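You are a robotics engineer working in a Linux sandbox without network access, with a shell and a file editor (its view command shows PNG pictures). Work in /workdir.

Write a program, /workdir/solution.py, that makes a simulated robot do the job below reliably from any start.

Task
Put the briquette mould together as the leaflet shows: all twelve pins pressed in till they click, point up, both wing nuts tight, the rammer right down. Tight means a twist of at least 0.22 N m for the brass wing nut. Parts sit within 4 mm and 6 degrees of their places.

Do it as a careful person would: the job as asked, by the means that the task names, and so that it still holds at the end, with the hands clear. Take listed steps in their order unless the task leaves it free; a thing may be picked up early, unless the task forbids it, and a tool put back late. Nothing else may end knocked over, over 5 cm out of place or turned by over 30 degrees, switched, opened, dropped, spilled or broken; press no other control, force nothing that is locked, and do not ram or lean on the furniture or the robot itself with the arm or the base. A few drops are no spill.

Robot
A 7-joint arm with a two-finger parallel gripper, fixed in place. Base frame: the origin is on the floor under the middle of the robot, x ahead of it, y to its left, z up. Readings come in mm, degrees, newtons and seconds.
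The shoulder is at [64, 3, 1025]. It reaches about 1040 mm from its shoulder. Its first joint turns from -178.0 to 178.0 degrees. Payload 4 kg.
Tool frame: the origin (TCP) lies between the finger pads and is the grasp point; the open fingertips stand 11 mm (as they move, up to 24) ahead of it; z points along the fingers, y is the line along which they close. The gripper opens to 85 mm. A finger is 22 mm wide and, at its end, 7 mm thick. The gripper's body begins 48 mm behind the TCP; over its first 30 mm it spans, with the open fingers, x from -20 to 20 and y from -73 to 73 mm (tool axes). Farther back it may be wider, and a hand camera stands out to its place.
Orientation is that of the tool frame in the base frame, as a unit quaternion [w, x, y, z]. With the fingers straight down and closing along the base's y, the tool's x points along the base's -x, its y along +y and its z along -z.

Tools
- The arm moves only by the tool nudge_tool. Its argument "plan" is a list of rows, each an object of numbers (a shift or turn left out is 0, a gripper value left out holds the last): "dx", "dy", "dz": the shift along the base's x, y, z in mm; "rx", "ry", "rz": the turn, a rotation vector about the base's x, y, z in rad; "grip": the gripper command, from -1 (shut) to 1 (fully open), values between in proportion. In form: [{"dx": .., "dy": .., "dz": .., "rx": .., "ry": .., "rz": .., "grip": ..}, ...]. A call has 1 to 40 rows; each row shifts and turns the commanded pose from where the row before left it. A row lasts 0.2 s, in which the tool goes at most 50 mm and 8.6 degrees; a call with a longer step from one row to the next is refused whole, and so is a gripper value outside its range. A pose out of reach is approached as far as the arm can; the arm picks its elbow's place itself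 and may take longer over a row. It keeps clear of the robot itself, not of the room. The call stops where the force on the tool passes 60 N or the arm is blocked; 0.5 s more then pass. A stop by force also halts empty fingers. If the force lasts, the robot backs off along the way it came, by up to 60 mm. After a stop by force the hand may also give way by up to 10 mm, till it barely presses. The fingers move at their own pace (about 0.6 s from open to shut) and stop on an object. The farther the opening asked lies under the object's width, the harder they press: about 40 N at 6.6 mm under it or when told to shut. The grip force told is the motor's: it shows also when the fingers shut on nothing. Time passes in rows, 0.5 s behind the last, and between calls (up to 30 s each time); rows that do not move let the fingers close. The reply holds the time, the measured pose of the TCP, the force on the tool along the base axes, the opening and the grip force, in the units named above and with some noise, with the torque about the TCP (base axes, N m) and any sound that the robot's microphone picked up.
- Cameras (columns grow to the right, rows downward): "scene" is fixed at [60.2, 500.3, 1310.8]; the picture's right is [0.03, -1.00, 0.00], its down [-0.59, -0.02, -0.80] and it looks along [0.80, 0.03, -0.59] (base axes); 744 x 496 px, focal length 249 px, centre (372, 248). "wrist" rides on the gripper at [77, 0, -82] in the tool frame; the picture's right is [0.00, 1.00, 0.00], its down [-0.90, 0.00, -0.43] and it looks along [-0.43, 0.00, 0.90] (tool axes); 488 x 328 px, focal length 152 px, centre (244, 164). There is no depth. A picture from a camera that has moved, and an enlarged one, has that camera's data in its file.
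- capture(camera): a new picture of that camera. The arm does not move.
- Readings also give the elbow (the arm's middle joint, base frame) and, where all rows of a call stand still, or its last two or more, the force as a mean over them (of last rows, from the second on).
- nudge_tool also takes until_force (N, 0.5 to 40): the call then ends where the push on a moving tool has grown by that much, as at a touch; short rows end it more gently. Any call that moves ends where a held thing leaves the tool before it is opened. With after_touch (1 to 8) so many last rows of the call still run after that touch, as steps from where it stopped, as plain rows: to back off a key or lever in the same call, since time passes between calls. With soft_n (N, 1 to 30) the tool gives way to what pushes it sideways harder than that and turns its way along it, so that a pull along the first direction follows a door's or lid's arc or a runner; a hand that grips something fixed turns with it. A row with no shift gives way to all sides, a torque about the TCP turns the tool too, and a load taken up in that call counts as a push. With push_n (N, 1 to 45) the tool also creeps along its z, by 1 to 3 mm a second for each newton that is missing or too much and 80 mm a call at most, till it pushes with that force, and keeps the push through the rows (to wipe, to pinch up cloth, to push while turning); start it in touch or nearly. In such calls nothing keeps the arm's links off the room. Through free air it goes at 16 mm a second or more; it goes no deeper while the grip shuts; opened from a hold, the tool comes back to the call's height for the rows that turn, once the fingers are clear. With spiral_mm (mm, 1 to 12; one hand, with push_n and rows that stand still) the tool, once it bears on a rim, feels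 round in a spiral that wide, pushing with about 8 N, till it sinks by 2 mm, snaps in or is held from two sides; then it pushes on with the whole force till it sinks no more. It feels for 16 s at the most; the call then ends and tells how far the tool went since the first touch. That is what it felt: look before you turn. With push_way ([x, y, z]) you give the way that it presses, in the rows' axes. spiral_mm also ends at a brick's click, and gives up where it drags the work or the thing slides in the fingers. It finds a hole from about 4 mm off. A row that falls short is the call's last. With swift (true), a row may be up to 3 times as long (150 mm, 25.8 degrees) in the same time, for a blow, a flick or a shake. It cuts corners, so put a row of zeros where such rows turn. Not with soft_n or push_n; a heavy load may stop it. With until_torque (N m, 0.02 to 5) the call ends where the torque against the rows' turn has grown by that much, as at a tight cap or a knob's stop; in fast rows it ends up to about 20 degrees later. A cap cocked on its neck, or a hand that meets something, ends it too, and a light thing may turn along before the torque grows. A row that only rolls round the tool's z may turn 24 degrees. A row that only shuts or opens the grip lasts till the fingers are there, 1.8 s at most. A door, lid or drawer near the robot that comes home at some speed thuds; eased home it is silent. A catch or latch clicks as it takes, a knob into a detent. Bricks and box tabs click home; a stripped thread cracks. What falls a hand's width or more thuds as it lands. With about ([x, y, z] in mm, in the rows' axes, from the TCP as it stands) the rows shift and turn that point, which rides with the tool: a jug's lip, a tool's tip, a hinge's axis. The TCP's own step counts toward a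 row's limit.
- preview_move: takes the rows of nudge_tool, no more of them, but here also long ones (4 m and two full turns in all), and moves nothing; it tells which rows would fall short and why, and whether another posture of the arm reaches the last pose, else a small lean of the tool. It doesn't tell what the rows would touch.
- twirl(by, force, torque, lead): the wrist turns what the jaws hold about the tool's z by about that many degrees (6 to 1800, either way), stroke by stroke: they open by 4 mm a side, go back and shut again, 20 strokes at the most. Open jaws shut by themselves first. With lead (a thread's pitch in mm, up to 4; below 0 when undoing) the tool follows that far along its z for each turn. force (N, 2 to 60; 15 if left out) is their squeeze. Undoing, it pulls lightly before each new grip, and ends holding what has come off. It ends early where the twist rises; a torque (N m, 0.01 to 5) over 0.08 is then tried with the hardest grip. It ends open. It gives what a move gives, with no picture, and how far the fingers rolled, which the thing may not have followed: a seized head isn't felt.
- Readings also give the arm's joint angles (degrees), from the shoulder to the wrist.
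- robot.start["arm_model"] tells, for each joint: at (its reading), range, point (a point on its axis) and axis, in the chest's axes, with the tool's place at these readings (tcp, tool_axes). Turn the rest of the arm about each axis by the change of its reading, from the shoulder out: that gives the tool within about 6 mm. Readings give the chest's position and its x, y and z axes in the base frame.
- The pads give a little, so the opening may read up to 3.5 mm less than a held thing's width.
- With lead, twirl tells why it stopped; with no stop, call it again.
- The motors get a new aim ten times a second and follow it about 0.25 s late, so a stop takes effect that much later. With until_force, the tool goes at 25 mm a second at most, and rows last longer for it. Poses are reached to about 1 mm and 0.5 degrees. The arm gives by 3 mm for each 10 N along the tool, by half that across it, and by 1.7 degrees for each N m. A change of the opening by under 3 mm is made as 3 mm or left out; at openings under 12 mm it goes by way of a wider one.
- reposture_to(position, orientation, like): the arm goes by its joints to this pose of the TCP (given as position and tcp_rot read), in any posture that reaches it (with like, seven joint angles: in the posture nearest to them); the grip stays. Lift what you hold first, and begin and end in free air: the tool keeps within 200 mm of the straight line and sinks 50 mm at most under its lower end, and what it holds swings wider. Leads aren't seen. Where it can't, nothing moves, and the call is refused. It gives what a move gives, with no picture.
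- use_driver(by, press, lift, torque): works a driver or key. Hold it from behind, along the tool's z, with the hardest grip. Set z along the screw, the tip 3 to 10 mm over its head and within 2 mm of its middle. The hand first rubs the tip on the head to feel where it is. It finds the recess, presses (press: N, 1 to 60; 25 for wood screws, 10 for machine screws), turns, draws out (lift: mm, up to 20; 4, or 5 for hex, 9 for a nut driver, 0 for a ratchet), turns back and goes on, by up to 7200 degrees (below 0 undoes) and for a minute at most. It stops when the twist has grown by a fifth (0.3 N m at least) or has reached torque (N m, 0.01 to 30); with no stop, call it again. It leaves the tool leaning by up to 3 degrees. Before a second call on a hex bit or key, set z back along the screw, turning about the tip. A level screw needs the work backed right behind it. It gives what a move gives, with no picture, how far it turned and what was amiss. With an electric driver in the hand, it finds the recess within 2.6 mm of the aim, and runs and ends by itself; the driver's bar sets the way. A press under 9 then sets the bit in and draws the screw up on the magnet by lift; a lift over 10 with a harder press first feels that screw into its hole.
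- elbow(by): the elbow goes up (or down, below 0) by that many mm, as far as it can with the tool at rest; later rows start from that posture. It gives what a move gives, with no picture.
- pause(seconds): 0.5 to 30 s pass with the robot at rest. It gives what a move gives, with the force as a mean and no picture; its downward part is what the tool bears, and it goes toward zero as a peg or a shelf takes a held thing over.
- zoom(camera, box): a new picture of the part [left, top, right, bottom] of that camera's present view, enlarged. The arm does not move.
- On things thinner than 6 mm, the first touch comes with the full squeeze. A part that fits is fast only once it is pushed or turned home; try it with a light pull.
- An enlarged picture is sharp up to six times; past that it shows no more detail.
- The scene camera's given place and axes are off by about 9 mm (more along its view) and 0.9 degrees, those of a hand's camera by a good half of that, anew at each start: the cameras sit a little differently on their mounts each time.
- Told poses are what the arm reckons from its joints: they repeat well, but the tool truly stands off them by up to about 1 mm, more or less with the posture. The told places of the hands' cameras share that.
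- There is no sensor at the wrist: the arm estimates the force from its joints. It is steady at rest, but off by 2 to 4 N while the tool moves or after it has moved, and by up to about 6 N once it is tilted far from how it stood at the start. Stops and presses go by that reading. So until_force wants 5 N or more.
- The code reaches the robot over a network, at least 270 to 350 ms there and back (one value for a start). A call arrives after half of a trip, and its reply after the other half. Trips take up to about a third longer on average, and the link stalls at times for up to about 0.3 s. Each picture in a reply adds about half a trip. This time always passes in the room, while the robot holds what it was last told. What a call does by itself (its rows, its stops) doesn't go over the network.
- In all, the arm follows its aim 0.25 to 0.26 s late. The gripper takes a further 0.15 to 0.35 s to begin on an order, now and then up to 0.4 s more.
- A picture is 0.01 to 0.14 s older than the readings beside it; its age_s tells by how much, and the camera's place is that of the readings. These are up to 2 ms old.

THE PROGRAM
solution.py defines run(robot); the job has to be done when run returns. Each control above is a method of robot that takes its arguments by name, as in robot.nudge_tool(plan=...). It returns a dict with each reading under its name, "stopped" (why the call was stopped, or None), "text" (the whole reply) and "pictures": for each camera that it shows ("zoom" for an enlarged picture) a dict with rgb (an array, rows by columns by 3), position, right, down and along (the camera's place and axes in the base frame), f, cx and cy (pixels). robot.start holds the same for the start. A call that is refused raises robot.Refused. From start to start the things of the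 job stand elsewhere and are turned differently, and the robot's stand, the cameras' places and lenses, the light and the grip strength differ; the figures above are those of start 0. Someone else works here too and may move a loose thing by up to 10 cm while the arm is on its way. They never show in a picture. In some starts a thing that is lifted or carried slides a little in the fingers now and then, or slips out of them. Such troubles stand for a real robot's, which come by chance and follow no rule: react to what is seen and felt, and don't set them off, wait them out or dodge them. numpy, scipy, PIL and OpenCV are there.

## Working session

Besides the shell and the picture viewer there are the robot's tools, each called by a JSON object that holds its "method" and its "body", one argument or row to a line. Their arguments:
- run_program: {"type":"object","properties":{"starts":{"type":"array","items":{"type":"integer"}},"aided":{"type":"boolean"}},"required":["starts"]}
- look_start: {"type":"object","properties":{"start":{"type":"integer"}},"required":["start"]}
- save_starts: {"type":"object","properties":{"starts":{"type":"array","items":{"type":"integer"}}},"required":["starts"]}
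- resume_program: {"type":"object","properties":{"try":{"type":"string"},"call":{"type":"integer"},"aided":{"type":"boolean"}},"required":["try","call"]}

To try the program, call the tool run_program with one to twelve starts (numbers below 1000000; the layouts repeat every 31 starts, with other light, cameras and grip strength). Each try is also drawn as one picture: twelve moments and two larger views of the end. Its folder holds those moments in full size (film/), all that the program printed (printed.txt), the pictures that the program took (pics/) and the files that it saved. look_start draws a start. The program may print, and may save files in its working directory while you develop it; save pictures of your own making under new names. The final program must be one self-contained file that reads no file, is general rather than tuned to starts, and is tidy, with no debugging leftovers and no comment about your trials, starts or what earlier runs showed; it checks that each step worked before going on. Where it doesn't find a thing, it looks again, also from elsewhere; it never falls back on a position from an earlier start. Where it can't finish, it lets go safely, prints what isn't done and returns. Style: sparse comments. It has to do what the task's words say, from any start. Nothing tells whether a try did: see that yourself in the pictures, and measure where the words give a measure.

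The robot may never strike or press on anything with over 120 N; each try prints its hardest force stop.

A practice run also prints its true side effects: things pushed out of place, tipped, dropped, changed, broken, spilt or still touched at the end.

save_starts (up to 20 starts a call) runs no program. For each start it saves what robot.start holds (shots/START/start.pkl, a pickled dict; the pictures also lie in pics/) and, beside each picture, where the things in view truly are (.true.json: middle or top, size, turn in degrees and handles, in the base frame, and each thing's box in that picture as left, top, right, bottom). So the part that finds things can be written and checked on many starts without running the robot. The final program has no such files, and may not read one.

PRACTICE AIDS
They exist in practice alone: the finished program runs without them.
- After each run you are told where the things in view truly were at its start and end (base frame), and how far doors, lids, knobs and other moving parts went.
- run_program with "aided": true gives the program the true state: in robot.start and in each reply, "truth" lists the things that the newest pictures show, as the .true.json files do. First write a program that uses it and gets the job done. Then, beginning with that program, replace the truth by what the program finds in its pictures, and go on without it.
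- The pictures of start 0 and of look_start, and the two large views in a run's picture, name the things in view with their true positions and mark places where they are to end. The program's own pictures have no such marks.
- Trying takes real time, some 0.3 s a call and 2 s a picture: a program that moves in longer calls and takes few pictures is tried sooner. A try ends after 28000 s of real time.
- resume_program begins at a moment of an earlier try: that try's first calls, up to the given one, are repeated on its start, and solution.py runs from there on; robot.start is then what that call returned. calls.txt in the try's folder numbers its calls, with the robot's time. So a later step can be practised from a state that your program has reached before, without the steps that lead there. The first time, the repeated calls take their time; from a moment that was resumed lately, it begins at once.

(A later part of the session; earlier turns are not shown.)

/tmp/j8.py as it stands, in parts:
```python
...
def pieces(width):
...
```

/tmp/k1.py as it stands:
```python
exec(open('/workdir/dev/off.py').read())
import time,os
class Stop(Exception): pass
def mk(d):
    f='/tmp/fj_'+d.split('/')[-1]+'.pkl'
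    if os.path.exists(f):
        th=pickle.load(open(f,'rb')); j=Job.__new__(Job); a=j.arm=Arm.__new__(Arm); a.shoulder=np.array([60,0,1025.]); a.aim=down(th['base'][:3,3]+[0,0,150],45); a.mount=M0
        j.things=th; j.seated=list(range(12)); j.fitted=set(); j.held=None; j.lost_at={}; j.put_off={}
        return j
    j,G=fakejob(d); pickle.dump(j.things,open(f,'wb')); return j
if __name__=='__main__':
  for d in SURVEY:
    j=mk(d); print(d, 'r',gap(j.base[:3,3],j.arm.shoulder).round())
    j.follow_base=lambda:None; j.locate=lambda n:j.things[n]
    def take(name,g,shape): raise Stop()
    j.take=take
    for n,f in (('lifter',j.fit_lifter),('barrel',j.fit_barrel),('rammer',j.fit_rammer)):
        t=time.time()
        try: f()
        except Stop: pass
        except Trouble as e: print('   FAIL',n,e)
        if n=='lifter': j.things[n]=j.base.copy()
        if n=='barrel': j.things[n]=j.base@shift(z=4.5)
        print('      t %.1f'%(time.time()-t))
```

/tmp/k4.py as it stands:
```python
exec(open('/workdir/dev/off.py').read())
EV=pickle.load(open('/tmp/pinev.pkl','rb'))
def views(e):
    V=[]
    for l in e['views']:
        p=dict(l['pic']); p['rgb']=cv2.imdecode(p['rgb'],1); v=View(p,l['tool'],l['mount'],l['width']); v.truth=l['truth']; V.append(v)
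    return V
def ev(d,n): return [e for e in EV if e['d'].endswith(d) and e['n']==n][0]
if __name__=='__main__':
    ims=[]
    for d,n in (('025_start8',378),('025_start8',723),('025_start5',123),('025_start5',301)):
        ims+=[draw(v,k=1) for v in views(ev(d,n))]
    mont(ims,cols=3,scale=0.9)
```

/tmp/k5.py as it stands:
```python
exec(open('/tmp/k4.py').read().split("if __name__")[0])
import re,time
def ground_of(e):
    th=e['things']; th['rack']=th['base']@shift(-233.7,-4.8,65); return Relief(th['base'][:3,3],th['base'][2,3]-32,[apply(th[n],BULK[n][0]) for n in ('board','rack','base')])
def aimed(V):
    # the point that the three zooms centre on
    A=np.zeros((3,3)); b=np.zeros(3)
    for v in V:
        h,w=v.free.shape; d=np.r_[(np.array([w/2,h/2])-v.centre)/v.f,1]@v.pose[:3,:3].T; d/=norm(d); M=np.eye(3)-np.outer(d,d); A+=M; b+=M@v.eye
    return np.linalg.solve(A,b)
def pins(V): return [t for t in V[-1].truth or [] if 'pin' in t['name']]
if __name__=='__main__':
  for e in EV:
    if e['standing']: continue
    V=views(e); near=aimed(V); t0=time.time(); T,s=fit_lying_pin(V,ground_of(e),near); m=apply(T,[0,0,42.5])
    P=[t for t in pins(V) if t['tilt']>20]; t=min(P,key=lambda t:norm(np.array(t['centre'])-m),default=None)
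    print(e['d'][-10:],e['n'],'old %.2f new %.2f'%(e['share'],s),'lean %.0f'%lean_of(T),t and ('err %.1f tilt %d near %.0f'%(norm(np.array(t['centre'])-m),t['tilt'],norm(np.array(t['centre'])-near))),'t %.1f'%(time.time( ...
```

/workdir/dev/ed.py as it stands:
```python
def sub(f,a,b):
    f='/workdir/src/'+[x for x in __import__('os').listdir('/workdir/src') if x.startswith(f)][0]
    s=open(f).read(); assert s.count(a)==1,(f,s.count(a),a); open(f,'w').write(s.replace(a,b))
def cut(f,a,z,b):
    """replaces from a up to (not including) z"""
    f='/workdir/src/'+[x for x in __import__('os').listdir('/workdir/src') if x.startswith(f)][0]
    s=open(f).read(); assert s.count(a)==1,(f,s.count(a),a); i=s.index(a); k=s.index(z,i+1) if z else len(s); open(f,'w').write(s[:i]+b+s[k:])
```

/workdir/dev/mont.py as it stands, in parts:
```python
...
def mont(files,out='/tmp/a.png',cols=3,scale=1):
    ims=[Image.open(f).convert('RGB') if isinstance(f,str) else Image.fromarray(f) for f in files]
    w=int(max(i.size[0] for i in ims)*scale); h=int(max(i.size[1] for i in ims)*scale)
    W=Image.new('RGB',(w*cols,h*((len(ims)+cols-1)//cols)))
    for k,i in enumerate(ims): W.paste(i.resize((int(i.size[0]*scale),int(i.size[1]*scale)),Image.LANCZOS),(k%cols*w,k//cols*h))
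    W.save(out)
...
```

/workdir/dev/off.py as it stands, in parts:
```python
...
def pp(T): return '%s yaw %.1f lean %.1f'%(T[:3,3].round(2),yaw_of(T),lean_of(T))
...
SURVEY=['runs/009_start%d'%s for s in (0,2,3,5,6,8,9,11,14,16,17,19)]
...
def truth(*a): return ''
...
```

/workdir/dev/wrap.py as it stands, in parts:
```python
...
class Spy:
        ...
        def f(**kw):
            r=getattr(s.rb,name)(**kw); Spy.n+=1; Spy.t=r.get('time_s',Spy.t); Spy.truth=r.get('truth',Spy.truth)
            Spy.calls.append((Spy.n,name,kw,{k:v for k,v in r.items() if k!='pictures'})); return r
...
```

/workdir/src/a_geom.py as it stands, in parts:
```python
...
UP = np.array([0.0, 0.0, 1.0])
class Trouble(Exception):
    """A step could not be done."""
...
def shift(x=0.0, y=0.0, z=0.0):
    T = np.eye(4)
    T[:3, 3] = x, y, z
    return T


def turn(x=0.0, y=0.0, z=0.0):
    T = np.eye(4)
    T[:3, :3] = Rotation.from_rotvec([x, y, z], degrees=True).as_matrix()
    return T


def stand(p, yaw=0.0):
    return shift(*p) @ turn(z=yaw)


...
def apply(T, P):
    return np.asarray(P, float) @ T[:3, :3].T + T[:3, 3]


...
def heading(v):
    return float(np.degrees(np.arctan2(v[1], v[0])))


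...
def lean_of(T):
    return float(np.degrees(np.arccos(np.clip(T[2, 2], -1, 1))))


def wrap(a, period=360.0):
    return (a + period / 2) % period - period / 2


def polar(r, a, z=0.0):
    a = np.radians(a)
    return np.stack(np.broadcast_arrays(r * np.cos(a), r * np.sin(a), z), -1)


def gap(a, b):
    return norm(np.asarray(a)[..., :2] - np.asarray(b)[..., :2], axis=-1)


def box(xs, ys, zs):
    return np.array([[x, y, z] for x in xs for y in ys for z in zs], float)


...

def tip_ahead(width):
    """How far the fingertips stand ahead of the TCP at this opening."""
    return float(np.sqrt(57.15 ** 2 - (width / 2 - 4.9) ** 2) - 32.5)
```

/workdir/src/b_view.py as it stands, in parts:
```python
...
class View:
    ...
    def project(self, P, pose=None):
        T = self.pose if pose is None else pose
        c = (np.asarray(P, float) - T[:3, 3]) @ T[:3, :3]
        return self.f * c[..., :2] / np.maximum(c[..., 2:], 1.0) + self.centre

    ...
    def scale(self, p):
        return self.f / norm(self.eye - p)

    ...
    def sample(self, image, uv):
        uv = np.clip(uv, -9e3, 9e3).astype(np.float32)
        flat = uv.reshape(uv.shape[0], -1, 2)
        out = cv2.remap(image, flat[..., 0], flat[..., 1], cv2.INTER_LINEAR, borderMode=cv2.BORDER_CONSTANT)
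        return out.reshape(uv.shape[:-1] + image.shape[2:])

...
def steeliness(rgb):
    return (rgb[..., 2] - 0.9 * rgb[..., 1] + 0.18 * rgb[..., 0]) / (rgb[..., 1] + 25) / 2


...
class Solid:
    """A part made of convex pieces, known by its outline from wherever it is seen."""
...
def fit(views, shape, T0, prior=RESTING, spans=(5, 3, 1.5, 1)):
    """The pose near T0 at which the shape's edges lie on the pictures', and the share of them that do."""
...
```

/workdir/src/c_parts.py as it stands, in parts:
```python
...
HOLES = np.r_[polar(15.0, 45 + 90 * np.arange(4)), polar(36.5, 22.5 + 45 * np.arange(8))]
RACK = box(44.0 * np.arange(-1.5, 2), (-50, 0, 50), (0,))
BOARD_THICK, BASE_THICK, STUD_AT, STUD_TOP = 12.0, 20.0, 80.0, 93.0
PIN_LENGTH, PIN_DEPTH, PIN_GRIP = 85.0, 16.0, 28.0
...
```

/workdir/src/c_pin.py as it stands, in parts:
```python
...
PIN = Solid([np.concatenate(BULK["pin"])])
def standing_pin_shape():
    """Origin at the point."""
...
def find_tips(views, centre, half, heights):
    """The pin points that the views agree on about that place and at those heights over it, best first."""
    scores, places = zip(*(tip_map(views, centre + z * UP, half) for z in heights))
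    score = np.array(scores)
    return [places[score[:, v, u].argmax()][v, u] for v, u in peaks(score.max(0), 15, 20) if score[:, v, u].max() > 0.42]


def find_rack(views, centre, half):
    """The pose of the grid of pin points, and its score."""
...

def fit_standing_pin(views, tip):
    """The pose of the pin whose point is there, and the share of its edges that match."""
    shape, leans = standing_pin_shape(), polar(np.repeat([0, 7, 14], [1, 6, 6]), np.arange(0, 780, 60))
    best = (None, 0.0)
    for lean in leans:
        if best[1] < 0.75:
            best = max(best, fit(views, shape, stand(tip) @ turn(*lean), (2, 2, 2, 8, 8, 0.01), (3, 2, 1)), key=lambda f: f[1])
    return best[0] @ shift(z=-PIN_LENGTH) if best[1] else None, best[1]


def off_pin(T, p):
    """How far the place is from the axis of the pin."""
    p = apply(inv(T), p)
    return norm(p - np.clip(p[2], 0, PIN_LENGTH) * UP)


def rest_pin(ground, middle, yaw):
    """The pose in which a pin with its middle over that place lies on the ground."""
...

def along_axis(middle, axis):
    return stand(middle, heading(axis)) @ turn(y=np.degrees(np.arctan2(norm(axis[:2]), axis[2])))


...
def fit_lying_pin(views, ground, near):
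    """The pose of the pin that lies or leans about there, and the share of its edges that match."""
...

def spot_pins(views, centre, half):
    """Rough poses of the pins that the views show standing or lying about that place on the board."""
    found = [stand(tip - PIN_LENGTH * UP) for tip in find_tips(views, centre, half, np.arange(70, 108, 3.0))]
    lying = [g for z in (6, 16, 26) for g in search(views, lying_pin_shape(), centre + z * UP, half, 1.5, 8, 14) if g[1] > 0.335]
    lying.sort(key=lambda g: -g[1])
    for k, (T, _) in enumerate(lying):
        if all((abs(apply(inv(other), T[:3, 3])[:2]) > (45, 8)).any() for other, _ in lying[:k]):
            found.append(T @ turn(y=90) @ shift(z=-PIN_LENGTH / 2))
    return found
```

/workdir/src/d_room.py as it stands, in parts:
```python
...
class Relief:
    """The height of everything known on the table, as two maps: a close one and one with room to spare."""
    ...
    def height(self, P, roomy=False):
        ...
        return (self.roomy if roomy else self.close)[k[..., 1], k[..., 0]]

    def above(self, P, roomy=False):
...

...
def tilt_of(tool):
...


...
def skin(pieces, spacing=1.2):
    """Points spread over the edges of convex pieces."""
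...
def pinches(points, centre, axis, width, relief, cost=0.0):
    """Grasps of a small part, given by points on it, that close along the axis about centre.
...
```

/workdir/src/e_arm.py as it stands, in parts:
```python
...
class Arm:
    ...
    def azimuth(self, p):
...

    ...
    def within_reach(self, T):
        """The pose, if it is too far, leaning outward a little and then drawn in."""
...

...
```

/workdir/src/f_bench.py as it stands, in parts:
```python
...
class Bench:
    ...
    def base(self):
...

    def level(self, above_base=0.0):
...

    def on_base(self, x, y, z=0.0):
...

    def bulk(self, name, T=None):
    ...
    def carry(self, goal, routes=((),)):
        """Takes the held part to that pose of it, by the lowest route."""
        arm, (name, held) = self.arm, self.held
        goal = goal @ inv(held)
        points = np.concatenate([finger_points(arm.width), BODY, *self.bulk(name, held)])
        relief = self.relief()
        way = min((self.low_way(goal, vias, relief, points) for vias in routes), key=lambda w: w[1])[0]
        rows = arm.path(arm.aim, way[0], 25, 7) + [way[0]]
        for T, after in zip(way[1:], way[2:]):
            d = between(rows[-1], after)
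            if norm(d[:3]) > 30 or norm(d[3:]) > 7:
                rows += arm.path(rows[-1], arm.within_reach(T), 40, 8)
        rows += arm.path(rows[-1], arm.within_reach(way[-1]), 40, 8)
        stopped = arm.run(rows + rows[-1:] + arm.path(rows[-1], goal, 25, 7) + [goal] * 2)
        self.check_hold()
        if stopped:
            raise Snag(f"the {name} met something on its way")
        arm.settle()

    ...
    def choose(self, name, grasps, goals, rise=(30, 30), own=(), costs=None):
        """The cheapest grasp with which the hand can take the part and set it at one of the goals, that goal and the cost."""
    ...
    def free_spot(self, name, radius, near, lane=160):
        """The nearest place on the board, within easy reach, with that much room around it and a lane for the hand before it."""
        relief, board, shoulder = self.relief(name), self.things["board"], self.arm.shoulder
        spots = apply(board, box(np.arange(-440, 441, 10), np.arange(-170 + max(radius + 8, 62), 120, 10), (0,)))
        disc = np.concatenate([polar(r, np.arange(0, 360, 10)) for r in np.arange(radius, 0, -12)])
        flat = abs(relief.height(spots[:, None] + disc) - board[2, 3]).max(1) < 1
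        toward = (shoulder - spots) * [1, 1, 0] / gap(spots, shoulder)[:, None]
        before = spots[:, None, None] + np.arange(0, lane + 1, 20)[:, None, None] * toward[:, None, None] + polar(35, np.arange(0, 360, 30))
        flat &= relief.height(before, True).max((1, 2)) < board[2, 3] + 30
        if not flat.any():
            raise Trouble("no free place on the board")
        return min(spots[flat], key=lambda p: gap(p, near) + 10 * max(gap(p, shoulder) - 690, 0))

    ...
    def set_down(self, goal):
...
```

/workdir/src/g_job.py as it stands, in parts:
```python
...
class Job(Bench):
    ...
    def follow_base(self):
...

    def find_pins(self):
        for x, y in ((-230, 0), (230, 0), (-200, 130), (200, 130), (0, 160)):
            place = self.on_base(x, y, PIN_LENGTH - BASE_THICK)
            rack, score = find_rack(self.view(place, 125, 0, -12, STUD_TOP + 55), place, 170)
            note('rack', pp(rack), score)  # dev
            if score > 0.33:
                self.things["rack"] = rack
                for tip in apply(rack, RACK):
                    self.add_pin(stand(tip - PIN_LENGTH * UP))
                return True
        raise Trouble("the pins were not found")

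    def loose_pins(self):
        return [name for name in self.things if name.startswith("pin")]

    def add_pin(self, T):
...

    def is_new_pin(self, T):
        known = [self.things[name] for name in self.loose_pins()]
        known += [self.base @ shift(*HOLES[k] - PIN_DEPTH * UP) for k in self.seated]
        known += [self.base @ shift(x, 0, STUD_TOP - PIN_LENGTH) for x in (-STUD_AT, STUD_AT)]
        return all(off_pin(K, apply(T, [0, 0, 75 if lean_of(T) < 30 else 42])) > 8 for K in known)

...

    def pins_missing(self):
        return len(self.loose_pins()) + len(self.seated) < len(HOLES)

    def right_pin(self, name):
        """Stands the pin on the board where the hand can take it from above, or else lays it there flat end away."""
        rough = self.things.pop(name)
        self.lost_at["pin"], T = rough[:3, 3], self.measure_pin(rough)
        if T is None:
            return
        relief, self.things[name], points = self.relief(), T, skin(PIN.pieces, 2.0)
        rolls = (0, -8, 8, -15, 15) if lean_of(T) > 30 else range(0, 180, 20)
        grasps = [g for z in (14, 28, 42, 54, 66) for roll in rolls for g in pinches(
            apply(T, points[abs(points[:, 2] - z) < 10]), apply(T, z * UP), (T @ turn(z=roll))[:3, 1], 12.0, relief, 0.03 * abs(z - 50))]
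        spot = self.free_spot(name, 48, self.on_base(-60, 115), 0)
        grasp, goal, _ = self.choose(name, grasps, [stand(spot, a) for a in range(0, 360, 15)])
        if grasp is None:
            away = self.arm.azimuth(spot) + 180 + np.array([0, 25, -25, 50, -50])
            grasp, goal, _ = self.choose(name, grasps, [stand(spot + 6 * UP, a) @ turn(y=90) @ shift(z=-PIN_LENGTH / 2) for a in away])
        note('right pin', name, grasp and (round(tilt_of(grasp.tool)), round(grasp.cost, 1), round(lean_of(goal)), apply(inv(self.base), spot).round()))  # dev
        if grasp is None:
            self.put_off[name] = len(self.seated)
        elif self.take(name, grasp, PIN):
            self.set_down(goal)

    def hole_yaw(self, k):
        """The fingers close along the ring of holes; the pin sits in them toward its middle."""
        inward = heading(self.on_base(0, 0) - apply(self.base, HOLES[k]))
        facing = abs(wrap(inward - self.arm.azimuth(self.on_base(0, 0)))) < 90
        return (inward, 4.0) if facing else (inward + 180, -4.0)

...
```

View /tmp/a.png

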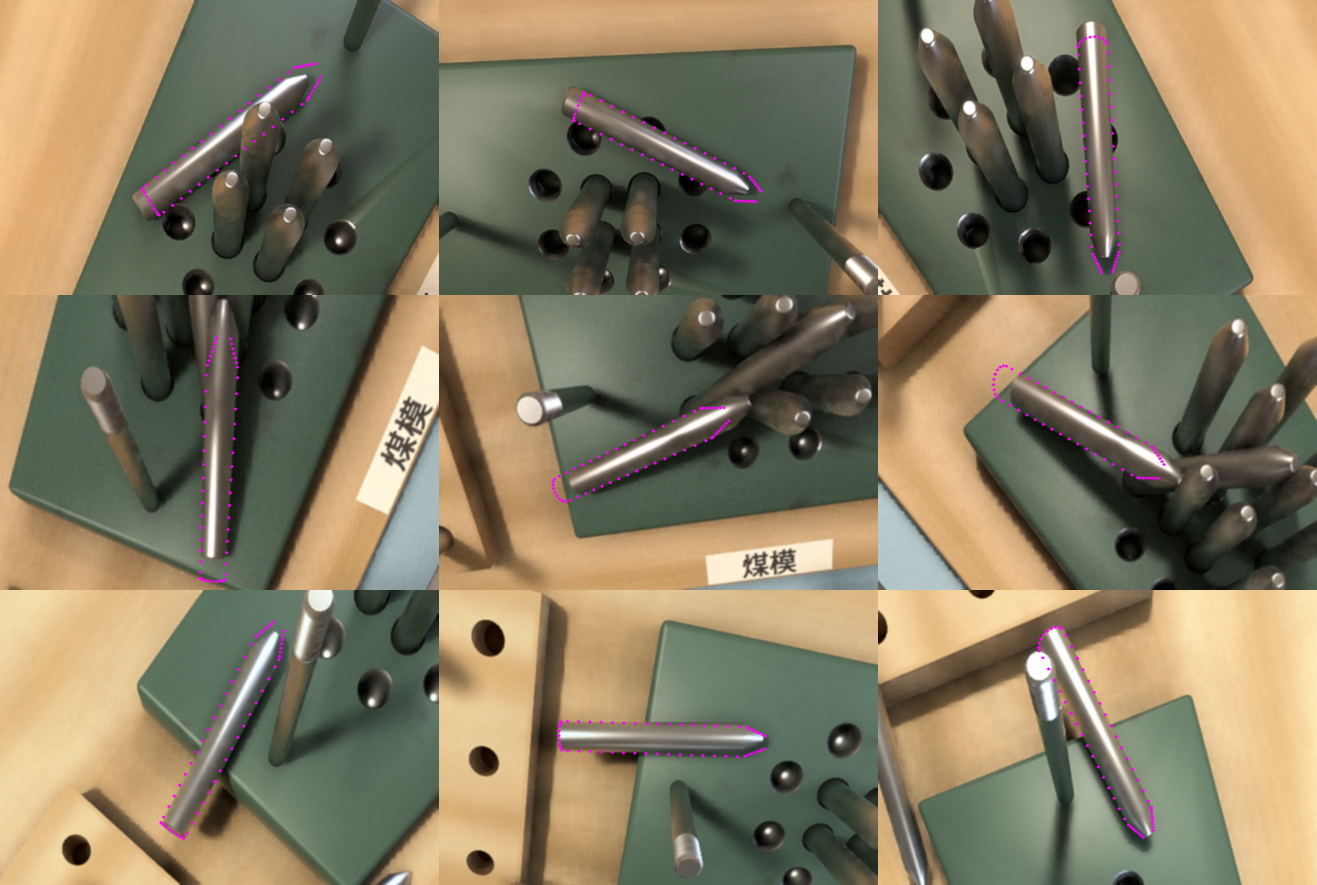

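```bash
cd /workdir; cat > /tmp/k6.py <<'E'
src=open('/tmp/k5.py').read(); exec(src[:src.rindex("if __name__")])
ims=[]
for d,n in (('025_start8',946),('025_start5',848),('025_start8',605)):
    e=ev(d,n); V=views(e); g=ground_of(e); near=aimed(V); T,s=fit_lying_pin(V,g,near)
    v=V[1]; a=T[:3,2]; side=np.cross(a,T[:3,3]-v.eye); side/=norm(side)
    U,W=np.meshgrid(np.arange(-8,93,1/12),np.arange(-10,10,1/12)); P=T[:3,3]+U[...,None]*a+W[...,None]*side
    o=np.clip(v.sample(v.rgb,v.project(P))*1.3,0,255).astype(np.uint8).copy()
    for z in range(0,86,5):
        for w in (-6,6,0): cv2.circle(o,((z+8)*12,(w+10)*12),2,(255,0,255),-1)
    ims.append(o)
mont(ims,cols=1,scale=1)
E
python /tmp/k6.py
```

```text
(no output)
```

View /tmp/a.png

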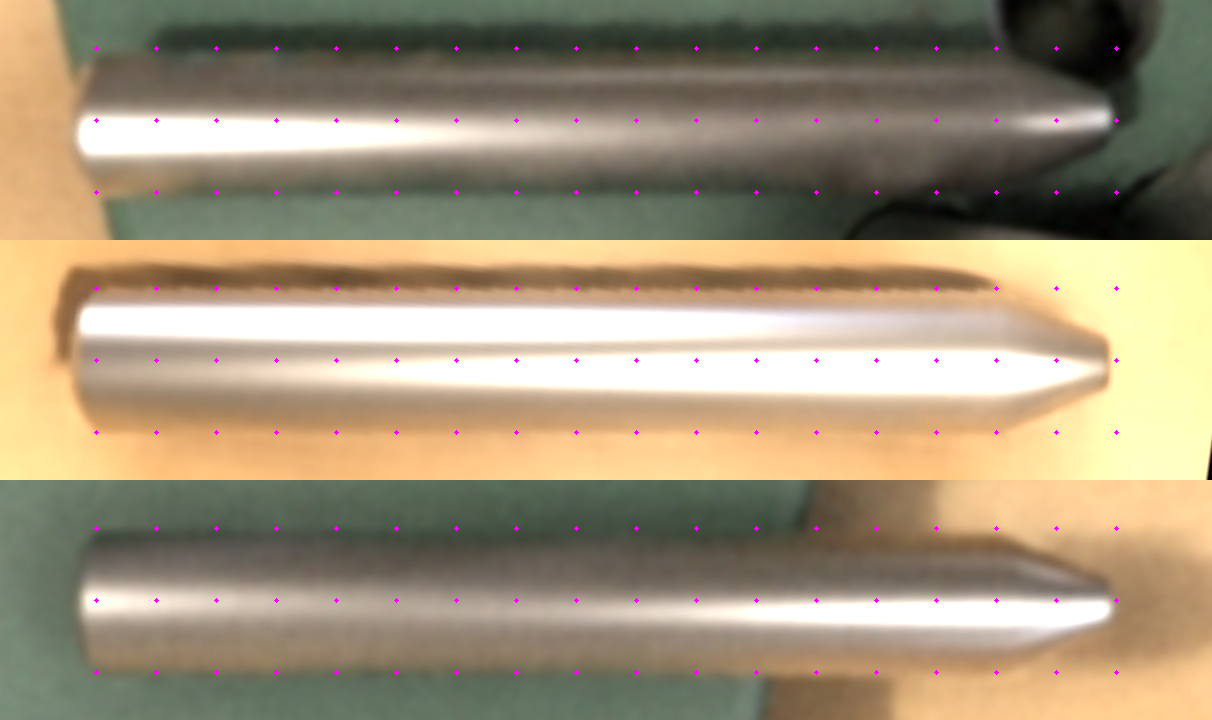

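```bash
cd /workdir; cat > /tmp/e9.py <<'E'
exec(open('/workdir/dev/ed.py').read())
cut('c_pin','def along_axis(','def spot_pins(','''def steel_strip(views, ground, near):
    """The pose, about its middle, in which a pin near that place covers the most steel colour and leaves the least around it."""
    maps = [cv2.GaussianBlur(np.tanh(12 * steeliness(v.rgb) - 0.5), (0, 0), 0.8 * v.scale(near)) for v in views]
    length = np.linspace(-39, 33, 9)
    along, across, sign = np.r_[box(length, (-3, 3), (1,)), box(length, (-9, 9), (-1,)), box((-40,), (-3, 3), (1.5,)),
                                box((-45.5,), (-3, 3), (-2,)), box((41,), (-5, 5), (-1.5,)), [[39, 0, 3], [45.5, 0, -2]]].T

    def clear(middle, axis):
        return ground.above(middle[:, None] + length[:, None] * axis[:, None])

    def score(middle, axis):
        total = np.minimum(3 * (clear(middle, axis) - 4), 0) + np.minimum(20 - clear(middle, axis), 0)
        for view, image in zip(views, maps):
            side = np.cross(axis, middle - view.eye)
            side /= norm(side, axis=1)[:, None]
            uv = view.project(middle[:, None] + along[:, None] * axis[:, None] + across[:, None] * side[:, None])
            total += (view.sample(view.free, uv) * (view.sample(image, uv) - np.median(image))) @ sign
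        return total
    rng = np.random.default_rng(0)
    axis = rng.normal(size=(30000, 3)) * (1, 1, 0.4)
    axis /= norm(axis, axis=1)[:, None]
    middle = near + rng.uniform(-24, 24, axis.shape)
    middle[:, 2] += 6 - clear(middle, axis)
    for spread in (3, 2, 1.2, 0.8, 0.5, 0):
        best = np.argsort(-score(middle, axis))[:100].repeat(40 if spread else 1)
        middle, axis = middle[best], axis[best] + rng.normal(size=(len(best), 3)) * spread / 35
        axis /= norm(axis, axis=1)[:, None]
        middle = middle + spread * (rng.normal(size=axis.shape) + 2 * rng.normal(size=(len(best), 1)) * axis)
        axis[1::2] *= -1
    return stand(middle[0], heading(axis[0])) @ turn(y=np.degrees(np.arccos(axis[0, 2])))


def fit_lying_pin(views, ground, near):
    """The pose of the pin that lies or leans about there, and the share of its edges that match."""
    whole = Solid([PIN.pieces[0] - PIN_LENGTH / 2 * UP])
    rough, found = steel_strip(views, ground, near), []
    for flip, doubt in ((0, 0.0), (180, 0.04)):
        for along in (0, -2.5, 2.5):
            T = rough @ shift(z=along) @ turn(x=flip)
            rest = fit(views, whole, rest_pin(ground, T[:3, 3], heading(T[:, 2])), (3, 3, 0.03, 0.03, 0.03, 3), (3, 1.5, 1, 1))
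            free = fit(views, whole, T, (3, 3, 2, 3, 3, 3), (2.5, 1.5, 1, 1))
            found += [(rest[0], rest[1] - doubt), (free[0], free[1] - doubt - 0.08)]
    T, share = max(found, key=lambda f: f[1])
    return T @ shift(z=-PIN_LENGTH / 2), share


''')
E
python /tmp/e9.py; cat > /tmp/k7.py <<'E'
src=open('/tmp/k5.py').read(); exec(src[:src.rindex("if __name__")])
out=[]
for e in EV:
    if e['standing']: continue
    V=views(e); near=aimed(V); g=ground_of(e); T,s=fit_lying_pin(V,g,near); m=apply(T,[0,0,42.5]); R=steel_strip(V,g,near)
    P=[t for t in pins(V) if t['tilt']>20]; t=min(P,key=lambda t:norm(np.array(t['centre'])-m),default=None)
    d=apply(inv(T),t['centre'])-[0,0,42.5]; dr=apply(inv(R),t['centre'])
    a=wrap(heading(T[:,2])-t['yaw']); ar=wrap(heading(R[:,2])-t['yaw'])
    out.append('%s %d %.2f|%.1f,%.1f %d|%.1f,%.1f %d'%(e['d'][-1],e['n'],s,norm(d[:2]),d[2],a,norm(dr[:2]),dr[2],ar))
for k in range(0,len(out),3): print('    '.join('%-42s'%o for o in out[k:k+3]))
E
python /tmp/k7.py
```

```text
6 85 0.48|0.5,-0.3 -89|1.1,0.5 -89            6 91 0.49|0.5,-0.2 -89|1.9,1.4 -89            6 204 0.72|1.7,-0.0 -77|1.1,-0.1 -76      
6 267 0.46|2.0,-0.5 -89|1.9,-0.4 -88          6 291 0.67|1.7,-0.2 -77|1.2,0.1 -76           6 315 0.60|1.2,-0.1 -88|1.3,-0.5 -87      
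6 321 0.63|0.7,0.1 -88|1.1,-0.4 -88           6 400 0.71|2.3,0.6 -77|1.5,0.3 -76            9 145 0.59|1.5,-1.2 -90|2.2,-1.8 -89      
9 151 0.57|0.9,-1.2 -89|1.7,-2.2 -89          9 172 0.61|1.4,0.7 90|2.7,-0.9 89             9 265 0.54|2.1,-0.9 89|2.4,-0.6 89        
3 185 0.66|0.7,1.2 89|1.9,0.6 89              3 203 0.62|0.8,1.1 89|2.4,0.7 89              3 219 0.59|1.1,-0.8 89|2.0,0.3 89         
3 235 0.52|1.8,-1.0 90|2.3,0.9 90             5 95 0.66|0.6,-1.4 -89|1.8,-1.7 -89           5 101 0.66|0.7,-1.3 -89|1.2,-1.3 -89      
5 112 0.57|0.6,-5.8 -90|0.9,-2.3 -89          5 123 0.59|0.6,-0.6 -90|1.8,-2.4 -89          5 135 0.67|0.7,-0.8 -90|1.9,-0.8 -90      
5 143 0.64|0.7,-1.0 -90|2.5,-0.2 -89          5 154 0.65|0.7,-1.2 -90|1.8,-1.3 -90          5 165 0.60|0.6,-0.5 -90|2.0,-2.1 -89      
5 176 0.55|0.6,-0.6 -90|1.7,-1.0 -89          5 190 0.67|1.9,-0.8 -90|1.1,-1.7 -89          5 221 0.60|0.7,-1.5 -89|1.3,-1.7 -89      
5 227 0.59|0.7,-1.3 -89|1.1,-1.4 -89          5 301 0.57|0.7,-1.6 -90|6.1,-2.8 -91          5 307 0.59|0.7,-1.5 -89|0.8,-2.6 -89      
5 404 0.63|1.2,0.0 90|2.0,0.5 90              5 424 0.16|110.2,16.4 -15|110.8,19.1 -15      5 430 0.18|107.0,68.7 -13|108.6,68.8 -15  
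5 529 0.61|2.0,0.5 -89|0.5,2.2 -90            5 669 0.75|0.3,0.0 110|0.6,0.1 110            5 769 0.57|3.2,0.6 85|2.1,0.9 85          
5 848 0.77|1.2,-0.5 89|1.3,-0.2 90            5 874 0.73|0.5,-0.1 109|0.8,-0.4 110          5 898 0.54|1.3,2.9 90|2.5,0.7 90          
5 922 0.62|3.2,-0.1 84|1.4,-2.4 -94           8 442 0.19|127.7,-37.7 -170|128.9,-37.4 -171    8 605 0.68|0.8,-0.8 -90|5.8,-0.8 -91      
8 650 0.65|0.8,-0.8 -90|6.1,-0.5 -91          8 723 0.77|0.7,-0.8 -86|0.9,1.9 -84           8 741 0.55|3.6,-1.1 -86|4.8,-1.4 94       
8 747 0.76|1.1,-0.3 -86|1.4,1.6 -85           8 770 0.72|0.7,0.1 -86|1.4,2.0 -84            8 809 0.22|122.3,-32.3 175|123.4,-30.6 174
8 864 0.80|0.7,-0.3 90|3.5,-1.5 90            8 870 0.17|89.7,8.3 -109|90.1,1.6 -107        8 888 0.80|0.7,-0.3 90|2.3,0.8 87         
8 917 0.78|0.7,-0.3 90|0.9,0.3 91             8 946 0.80|0.7,-0.4 90|3.3,-1.2 90            8 981 0.83|0.7,-0.4 90|1.0,0.4 90         
```

```bash
cd /workdir; cat > /tmp/k8.py <<'E'
src=open('/tmp/k5.py').read(); exec(src[:src.rindex("if __name__")])
out=[]
for e in EV:
    if not e['standing']: continue
    V=views(e); near=aimed(V); g=ground_of(e); tip0=near+23*UP; t0=time.time()
    tips=find_tips(V,tip0,24,np.arange(-15,15.1,1.5))
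    if not tips: out.append('%s %d old %.2f no tip'%(e['d'][-1],e['n'],e['share'])); continue
    tip=min(tips,key=lambda p:gap(p,tip0))
    T,s=fit_standing_pin(V,tip); m=apply(T,[0,0,42.5])
    t=min(pins(V),key=lambda t:norm(np.array(t['centre'])-m)); d=np.array(t['centre'])-m
    T2,s2=fit_lying_pin(V,g,near-20*UP); m2=apply(T2,[0,0,42.5]); t2=min(pins(V),key=lambda t:norm(np.array(t['centre'])-m2))
    out.append('%s %d old %.2f new %.2f e %.1f,%.1f l %d/%d | %.2f e %.1f l %d/%d'%(e['d'][-1],e['n'],e['share'],s,norm(d[:2]),d[2],lean_of(T),t['tilt'],s2,norm(t2['centre']-m2),lean_of(T2),t2['tilt']))
for k in range(0,len(out),2): print('    '.join('%-72s'%o for o in out[k:k+2]))
E
python /tmp/k8.py
```

```text
0 61 old 0.88 new 0.87 e 0.1,0.8 l 0/0 | 0.19 e 15.1 l 10/0                 0 67 old 0.31 new 0.88 e 0.9,-0.5 l 0/0 | 0.27 e 19.7 l 24/0            
0 112 old 0.90 new 0.89 e 0.5,0.4 l 0/0 | 0.25 e 20.8 l 23/0                0 118 old 0.18 no tip                                                   
0 124 old 0.25 no tip                                                       6 49 old 0.27 new 0.50 e 70.8,-13.3 l 6/90 | 0.17 e 92.7 l 25/90        
6 55 old 0.28 no tip                                                        6 61 old 0.40 new 0.40 e 78.6,-13.7 l 15/90 | 0.21 e 81.0 l 89/90       
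6 67 old 0.41 new 0.37 e 80.5,-12.2 l 8/90 | 0.20 e 89.5 l 90/90            6 73 old 0.28 no tip                                                    
6 79 old 0.21 no tip                                                        6 135 old 0.86 new 0.87 e 0.3,0.3 l 0/0 | 0.26 e 13.1 l 8/0             
6 141 old 0.31 new 0.84 e 0.5,-0.2 l 0/0 | 0.16 e 24.8 l 90/0               6 147 old 0.33 no tip                                                   
6 153 old 0.32 no tip                                                       6 186 old 0.29 no tip                                                   
6 192 old 0.40 new 0.86 e 0.7,-0.2 l 0/0 | 0.14 e 15.3 l 157/0              6 198 old 0.35 new 0.90 e 1.3,0.2 l 0/0 | 0.17 e 22.9 l 90/0            
6 249 old 0.21 no tip                                                       6 255 old 0.30 new 0.84 e 0.7,-1.8 l 0/0 | 0.17 e 18.7 l 25/0           
6 261 old 0.21 new 0.29 e 23.1,-13.2 l 11/0 | 0.09 e 66.8 l 89/1            6 285 old 0.34 new 0.49 e 1.0,-23.3 l 17/1 | 0.20 e 31.3 l 90/1         
6 364 old 0.90 new 0.90 e 1.2,-0.5 l 0/0 | 0.36 e 15.3 l 24/0               6 370 old 0.25 new 0.88 e 0.6,0.1 l 0/0 | 0.13 e 14.7 l 20/0            
9 121 old 0.39 no tip                                                       9 127 old 0.33 new 0.31 e 28.6,8.2 l 15/0 | 0.31 e 30.6 l 89/0          
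9 133 old 0.30 new 0.42 e 23.8,-21.6 l 15/1 | 0.30 e 14.9 l 165/0           9 139 old 0.34 no tip                                                   
9 241 old 0.79 new 0.81 e 0.6,-0.3 l 0/0 | 0.28 e 23.2 l 85/0               9 247 old 0.49 new 0.72 e 0.4,0.4 l 0/0 | 0.28 e 22.7 l 157/0           
3 82 old 0.83 new 0.87 e 0.9,-0.8 l 0/0 | 0.23 e 19.8 l 23/0                5 418 old 0.52 new 0.85 e 0.5,0.4 l 1/2 | 0.60 e 3.1 l 89/90            
5 559 old 0.92 new 0.92 e 0.3,0.7 l 0/0 | 0.22 e 18.4 l 156/0               5 590 old 0.84 new 0.89 e 0.8,-0.2 l 0/0 | 0.22 e 19.6 l 25/0           
8 132 old 0.81 new 0.80 e 0.4,0.6 l 0/0 | 0.19 e 16.9 l 24/0                8 151 old 0.85 new 0.84 e 0.4,-0.1 l 0/0 | 0.16 e 24.6 l 20/1           
8 175 old 0.85 new 0.85 e 0.3,0.2 l 0/0 | 0.18 e 13.9 l 178/0               8 254 old 0.89 new 0.89 e 0.6,0.1 l 0/0 | 0.38 e 6.4 l 11/0             
8 322 old 0.75 new 0.75 e 0.1,-0.0 l 0/0 | 0.10 e 12.3 l 174/0              8 378 old 0.36 new 0.87 e 0.6,0.3 l 0/0 | 0.15 e 23.7 l 90/0            
8 384 old 0.46 new 0.84 e 0.1,-0.2 l 0/0 | 0.10 e 9.7 l 4/0                 8 414 old 0.77 new 0.86 e 0.4,-0.5 l 0/0 | 0.18 e 15.0 l 25/0           
8 518 old 0.62 new 0.64 e 12.2,-0.2 l 5/0 | 0.40 e 21.4 l 7/28              8 563 old 0.63 new 0.67 e 9.5,4.8 l 14/28 | 0.33 e 15.7 l 169/28        
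8 764 old 0.70 new 0.81 e 0.3,0.9 l 7/8 | 0.20 e 28.5 l 89/8                8 827 old 0.65 new 0.74 e 0.5,0.7 l 4/5 | 0.37 e 21.6 l 166/38          
8 963 old 0.57 new 0.65 e 0.7,0.3 l 3/4 | 0.44 e 22.0 l 18/4            
```

```bash
cd /workdir; cat > /tmp/e10.py <<'E'
exec(open('/workdir/dev/ed.py').read())
sub('c_pin','''    shape, leans = standing_pin_shape(), polar(np.repeat([0, 7, 14], [1, 6, 6]), np.arange(0, 780, 60))
    best = (None, 0.0)
    for lean in leans:
''','''    shape, best = standing_pin_shape(), (None, 0.0)
    for lean in np.concatenate([polar(r, np.linspace(0, 360, n, endpoint=False)) for r, n in leans]):
''')
sub('c_pin','def fit_standing_pin(views, tip):','def fit_standing_pin(views, tip, leans=((0, 1), (7, 6), (14, 9), (22, 12), (30, 15), (38, 18))):')
cut('g_','    def find_pins(self):','    def loose_pins(','''    def pin_views(self, place):
        return [self.view(place, 135, side, lean, STUD_TOP + 55, 0) for side, lean in ((0, -12), (-45, 8), (45, 8))]

    def find_pins(self):
        for x, y in ((-230, 0), (230, 0), (-200, 130), (200, 130), (0, 160)):
            place = self.on_base(x, y, PIN_LENGTH - BASE_THICK)
            rack, score = find_rack(self.pin_views(place), place, 170)
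            note('rack', pp(inv(self.base) @ rack), score)  # dev
            if score > 0.33:
                self.things["rack"] = rack
                for tip in apply(rack, RACK):
                    self.add_pin(stand(tip - PIN_LENGTH * UP))
                return True
        raise Trouble("the pins were not found")

''')
cut('g_','    def is_new_pin(','    def pins_missing(','''    def off_known_pins(self, *places):
        """True if none of the places lies in a pin or stud that is already known."""
        known = [self.things[name] for name in self.loose_pins()]
        known += [self.base @ shift(*HOLES[k] - PIN_DEPTH * UP) for k in self.seated]
        known += [self.base @ shift(x, 0, STUD_TOP - PIN_LENGTH) for x in (-STUD_AT, STUD_AT)]
        return all(off_pin(K, p) > 8 for K in known for p in places)

    def measure_pin(self, rough):
        """The pose of a pin not yet known that stands or lies about there, or None."""
        tip, middle = apply(rough, np.outer((PIN_LENGTH, 50), UP))
        views = [self.view(middle, 58, side, lean, 115, 0) for side, lean in ((-60, 22), (0, -8), (60, 22))]
        tips = find_tips(views, tip, 24, np.arange(-15, 16, 1.5)) if lean_of(rough) < 45 else []
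        found = [(T, share - 0.58) for T, share in (fit_standing_pin(views, p) for p in list(filter(self.off_known_pins, tips))[:2]) if share]
        if all(margin < 0.15 for _, margin in found):
            ground = Relief(middle, self.level(-BASE_THICK - BOARD_THICK), [self.bulk(name)[0] for name in ("board", "rack", "base")])
            T, share = fit_lying_pin(views, ground, middle)
            found.append((T, share - 0.4 - 0.15 * (lean_of(T) < 45)))
        note('measure pin', lean_of(rough) < 45, [(round(s, 2), apply(inv(self.base) @ T, [0, 0, 42.5]).round(), round(lean_of(T))) for T, s in found], truth('pin', middle, 22))  # dev
        found = [(T, margin) for T, margin in found if margin > 0 and self.off_known_pins(*apply(T, np.outer((10, 40, 70), UP)))]
        return max(found, key=lambda f: f[1])[0] if found else None

    def recount_pins(self, everywhere):
        """Looks for pins till all twelve are accounted for."""
        if not self.pins_missing():
            return
        self.follow_base()
        places = self.places("pin", self.base[:3, 3])
        places.insert(1, np.r_[self.things["rack"][:2, 3], places[0][2]])
        for place in places if everywhere else places[:3]:
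            views, found = self.pin_views(place), []
            for rough in spot_pins(views, place, 135):
                mark = apply(rough, (PIN_LENGTH - 3 if lean_of(rough) < 45 else PIN_LENGTH / 2) * UP)
                if self.off_known_pins(mark):
                    found.append((rough, mark, fit_standing_pin(views, mark + 3 * UP, ((0, 1), (7, 6)))[1] if lean_of(rough) < 45 else 0.62))
            for rough, mark, _ in sorted(found, key=lambda f: -f[2])[:5]:
                if self.off_known_pins(mark) and (T := self.measure_pin(rough)) is not None:
                    self.add_pin(T)
                    if not self.pins_missing():
                        return

''')
cut('g_','    def right_pin(','    def hole_yaw(','''    def pin_spots(self, name, room, reach):
        """A few level places with that much room for a pin, and their costs: near, within reach, away from edges and tall things."""
        relief, board = self.relief(name), self.things["board"]
        spots = np.r_[apply(board, box(np.arange(-420, 421, 15), np.arange(-110, 120, 15), (0,))),
                      apply(self.things["rack"], box((-44, 0, 44), (-25, 25), (-70,)))]

        def around(radius):
            return relief.height(spots[:, None] + disc(radius)) - spots[:, 2:]
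        costs = (gap(spots, self.things[name][:3, 3]) / 300 + 0.03 * np.maximum(gap(spots, self.arm.shoulder) - reach, 0)
                 + 0.5 * (around(85).max(1) > 30) + 0.03 * np.maximum(-70 - apply(inv(board), spots)[:, 1], 0))
        costs[(abs(around(room)).max(1) > 1) | (around(45).max(1) > 30)] = np.inf
        chosen = []
        while len(chosen) < 4 and costs.min() < np.inf:
            chosen.append((spots[costs.argmin()], costs.min()))
            costs[gap(spots, chosen[-1][0]) < 80] = np.inf
        return chosen

    def right_pin(self, name):
        """Stands the pin where the hand can take it from above, or else lays it down flat end away. False if it can't be gripped."""
        rough = self.things.pop(name)
        self.lost_at["pin"], T = rough[:3, 3], self.measure_pin(rough)
        if T is None:
            return True
        relief, self.things[name], points = self.relief(), T, skin(PIN.pieces, 2.0)
        across = stand(T[:3, 3], heading(T[:, 2])) @ turn(y=lean_of(T))
        rolls = (0, -8, 8, -16, 16, -26, 26) if lean_of(T) > 60 else range(-80, 91, 20)
        grasps = [g for z in (6, 14, 28, 42, 54, 64, 72) for roll in rolls for g in pinches(
            apply(T, points[abs(points[:, 2] - z) < 10]), apply(T, z * UP), (across @ turn(z=roll))[:3, 1], 12.0, relief, 0.03 * abs(z - 50))]
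        upright = [(stand(p, a), cost) for p, cost in self.pin_spots(name, 22, 690) for a in range(0, 360, 20)]
        lying = [(stand(p + 6 * UP, self.arm.azimuth(p) + 180 + a) @ turn(y=90) @ turn(z=roll) @ inv(across) @ T @ shift(z=-PIN_LENGTH / 2), cost + abs(a) / 30)
                 for p, cost in self.pin_spots(name, 52, 760) for a in (0, 25, -25, 50, -50, 90, -90, 180) for roll in (0, -20, 20)]
        for goals in (upright, lying):
            grasp, goal, _ = self.choose(name, grasps, [G for G, _ in goals], costs=[cost for _, cost in goals])
            note('right pin', name, len(grasps), grasp and (round(tilt_of(grasp.tool)), round(grasp.cost, 1), round(lean_of(goal)), apply(inv(self.base), goal[:3, 3]).round()))  # dev
            if grasp:
                if self.take(name, grasp, PIN):
                    self.set_down(goal)
                return True
        return False

''')
sub('g_','@ turn(y=90) @ turn(z=roll) @ inv(across) @ T @ shift','@ turn(y=90) @ turn(z=roll) @ inv(across) @ T @ shift')
sub('a_','def tip_ahead(','''def disc(r):
    return np.concatenate([polar(s, np.arange(0, 360, 10)) for s in np.arange(r, 0, -10)])


def tip_ahead(''')
sub('f_','''        disc = np.concatenate([polar(r, np.arange(0, 360, 10)) for r in np.arange(radius, 0, -12)])
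        flat = abs(relief.height(spots[:, None] + disc) - board''','''        flat = abs(relief.height(spots[:, None] + disc(radius)) - board''')
sub('f_','''        goal = goal @ inv(held)
        points''','''        goal = arm.within_reach(goal @ inv(held))
        points''')
E
python /tmp/e10.py
cat > /tmp/k9.py <<'E'
src=open('/tmp/k1.py').read(); exec(src[:src.rindex("if __name__")])
import time,collections
def note(*a): pass
rng=np.random.default_rng(int(sys.argv[1])); N=int(sys.argv[2]); res=collections.Counter(); fails=[]
for it in range(N):
    d=SURVEY[rng.integers(len(SURVEY))]; j=mk(d); B=j.base
    order=[0,1,2,3]+sorted(range(4,12),key=lambda k:-gap(apply(B,HOLES[k]),j.arm.shoulder)); n=rng.integers(0,12); j.seated=order[:n]
    tips=sorted(apply(j.things['rack'],RACK),key=lambda p:gap(p,j.arm.shoulder)+gap(p,B[:3,3]))[n+1:]
    for p in tips: j.add_pin(stand(p-85*UP))
    k=order[n]; obst=[(HOLES[s],12.2) for s in j.seated]+[(np.array([x,0,0.]),10.2) for x in (-80,80)]
    while 1:
        foot=HOLES[k]+np.sign(HOLES[k])*rng.uniform(5,30)+np.r_[rng.normal(size=2)*10,0]; a=rng.uniform(0,360); m=foot+polar(rng.uniform(25,50),a)
        P=m+np.outer(np.linspace(-42,40,20),polar(1.,a))
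        if abs(m[0])<95 and abs(m[1])<60 and all(gap(P,c).min()>r for c,r in obst): break
    T=B@stand(m+6*UP,a)@turn(y=90)@shift(z=-42.5); j.things['pin 50']=T
    j.measure_pin=lambda r:r; got=[]
    j.take=lambda n,g,s:got.append(g) or True; j.set_down=lambda G:got.append(G)
    t=time.time(); ok=j.right_pin('pin 50'); kind='none' if not ok else 'up' if lean_of(got[1])<10 else 'lay'
    if kind=='lay':
        j.things['pin 50']=got[1]; got.clear(); ok=j.right_pin('pin 50'); kind+='+'+('none' if not ok else 'up' if lean_of(got[1])<10 else 'lay')
    res[kind]+=1
    if kind not in('up','lay+up'): print(d[-7:],'n',n,m.round(),round(a),'gap',min(gap(P,c).min()-r for c,r in obst).round(1),kind,'t %.1f'%(time.time()-t)); fails.append((d,n,m,a))
print(res)
E
time python /tmp/k9.py 0 60
```

```text
_start9 n 2 [  1. -16.   0.] 23 gap 8.6 lay+lay t 15.5
_start8 n 4 [60. 51.  0.] 15 gap 19.1 lay+lay t 15.0
start19 n 3 [30. 11.  0.] 54 gap 3.2 none t 6.8
Counter({'up': 42, 'lay+up': 15, 'lay+lay': 2, 'none': 1})
real	9m39.297s
user	9m38.177s
sys	0m1.060s
```

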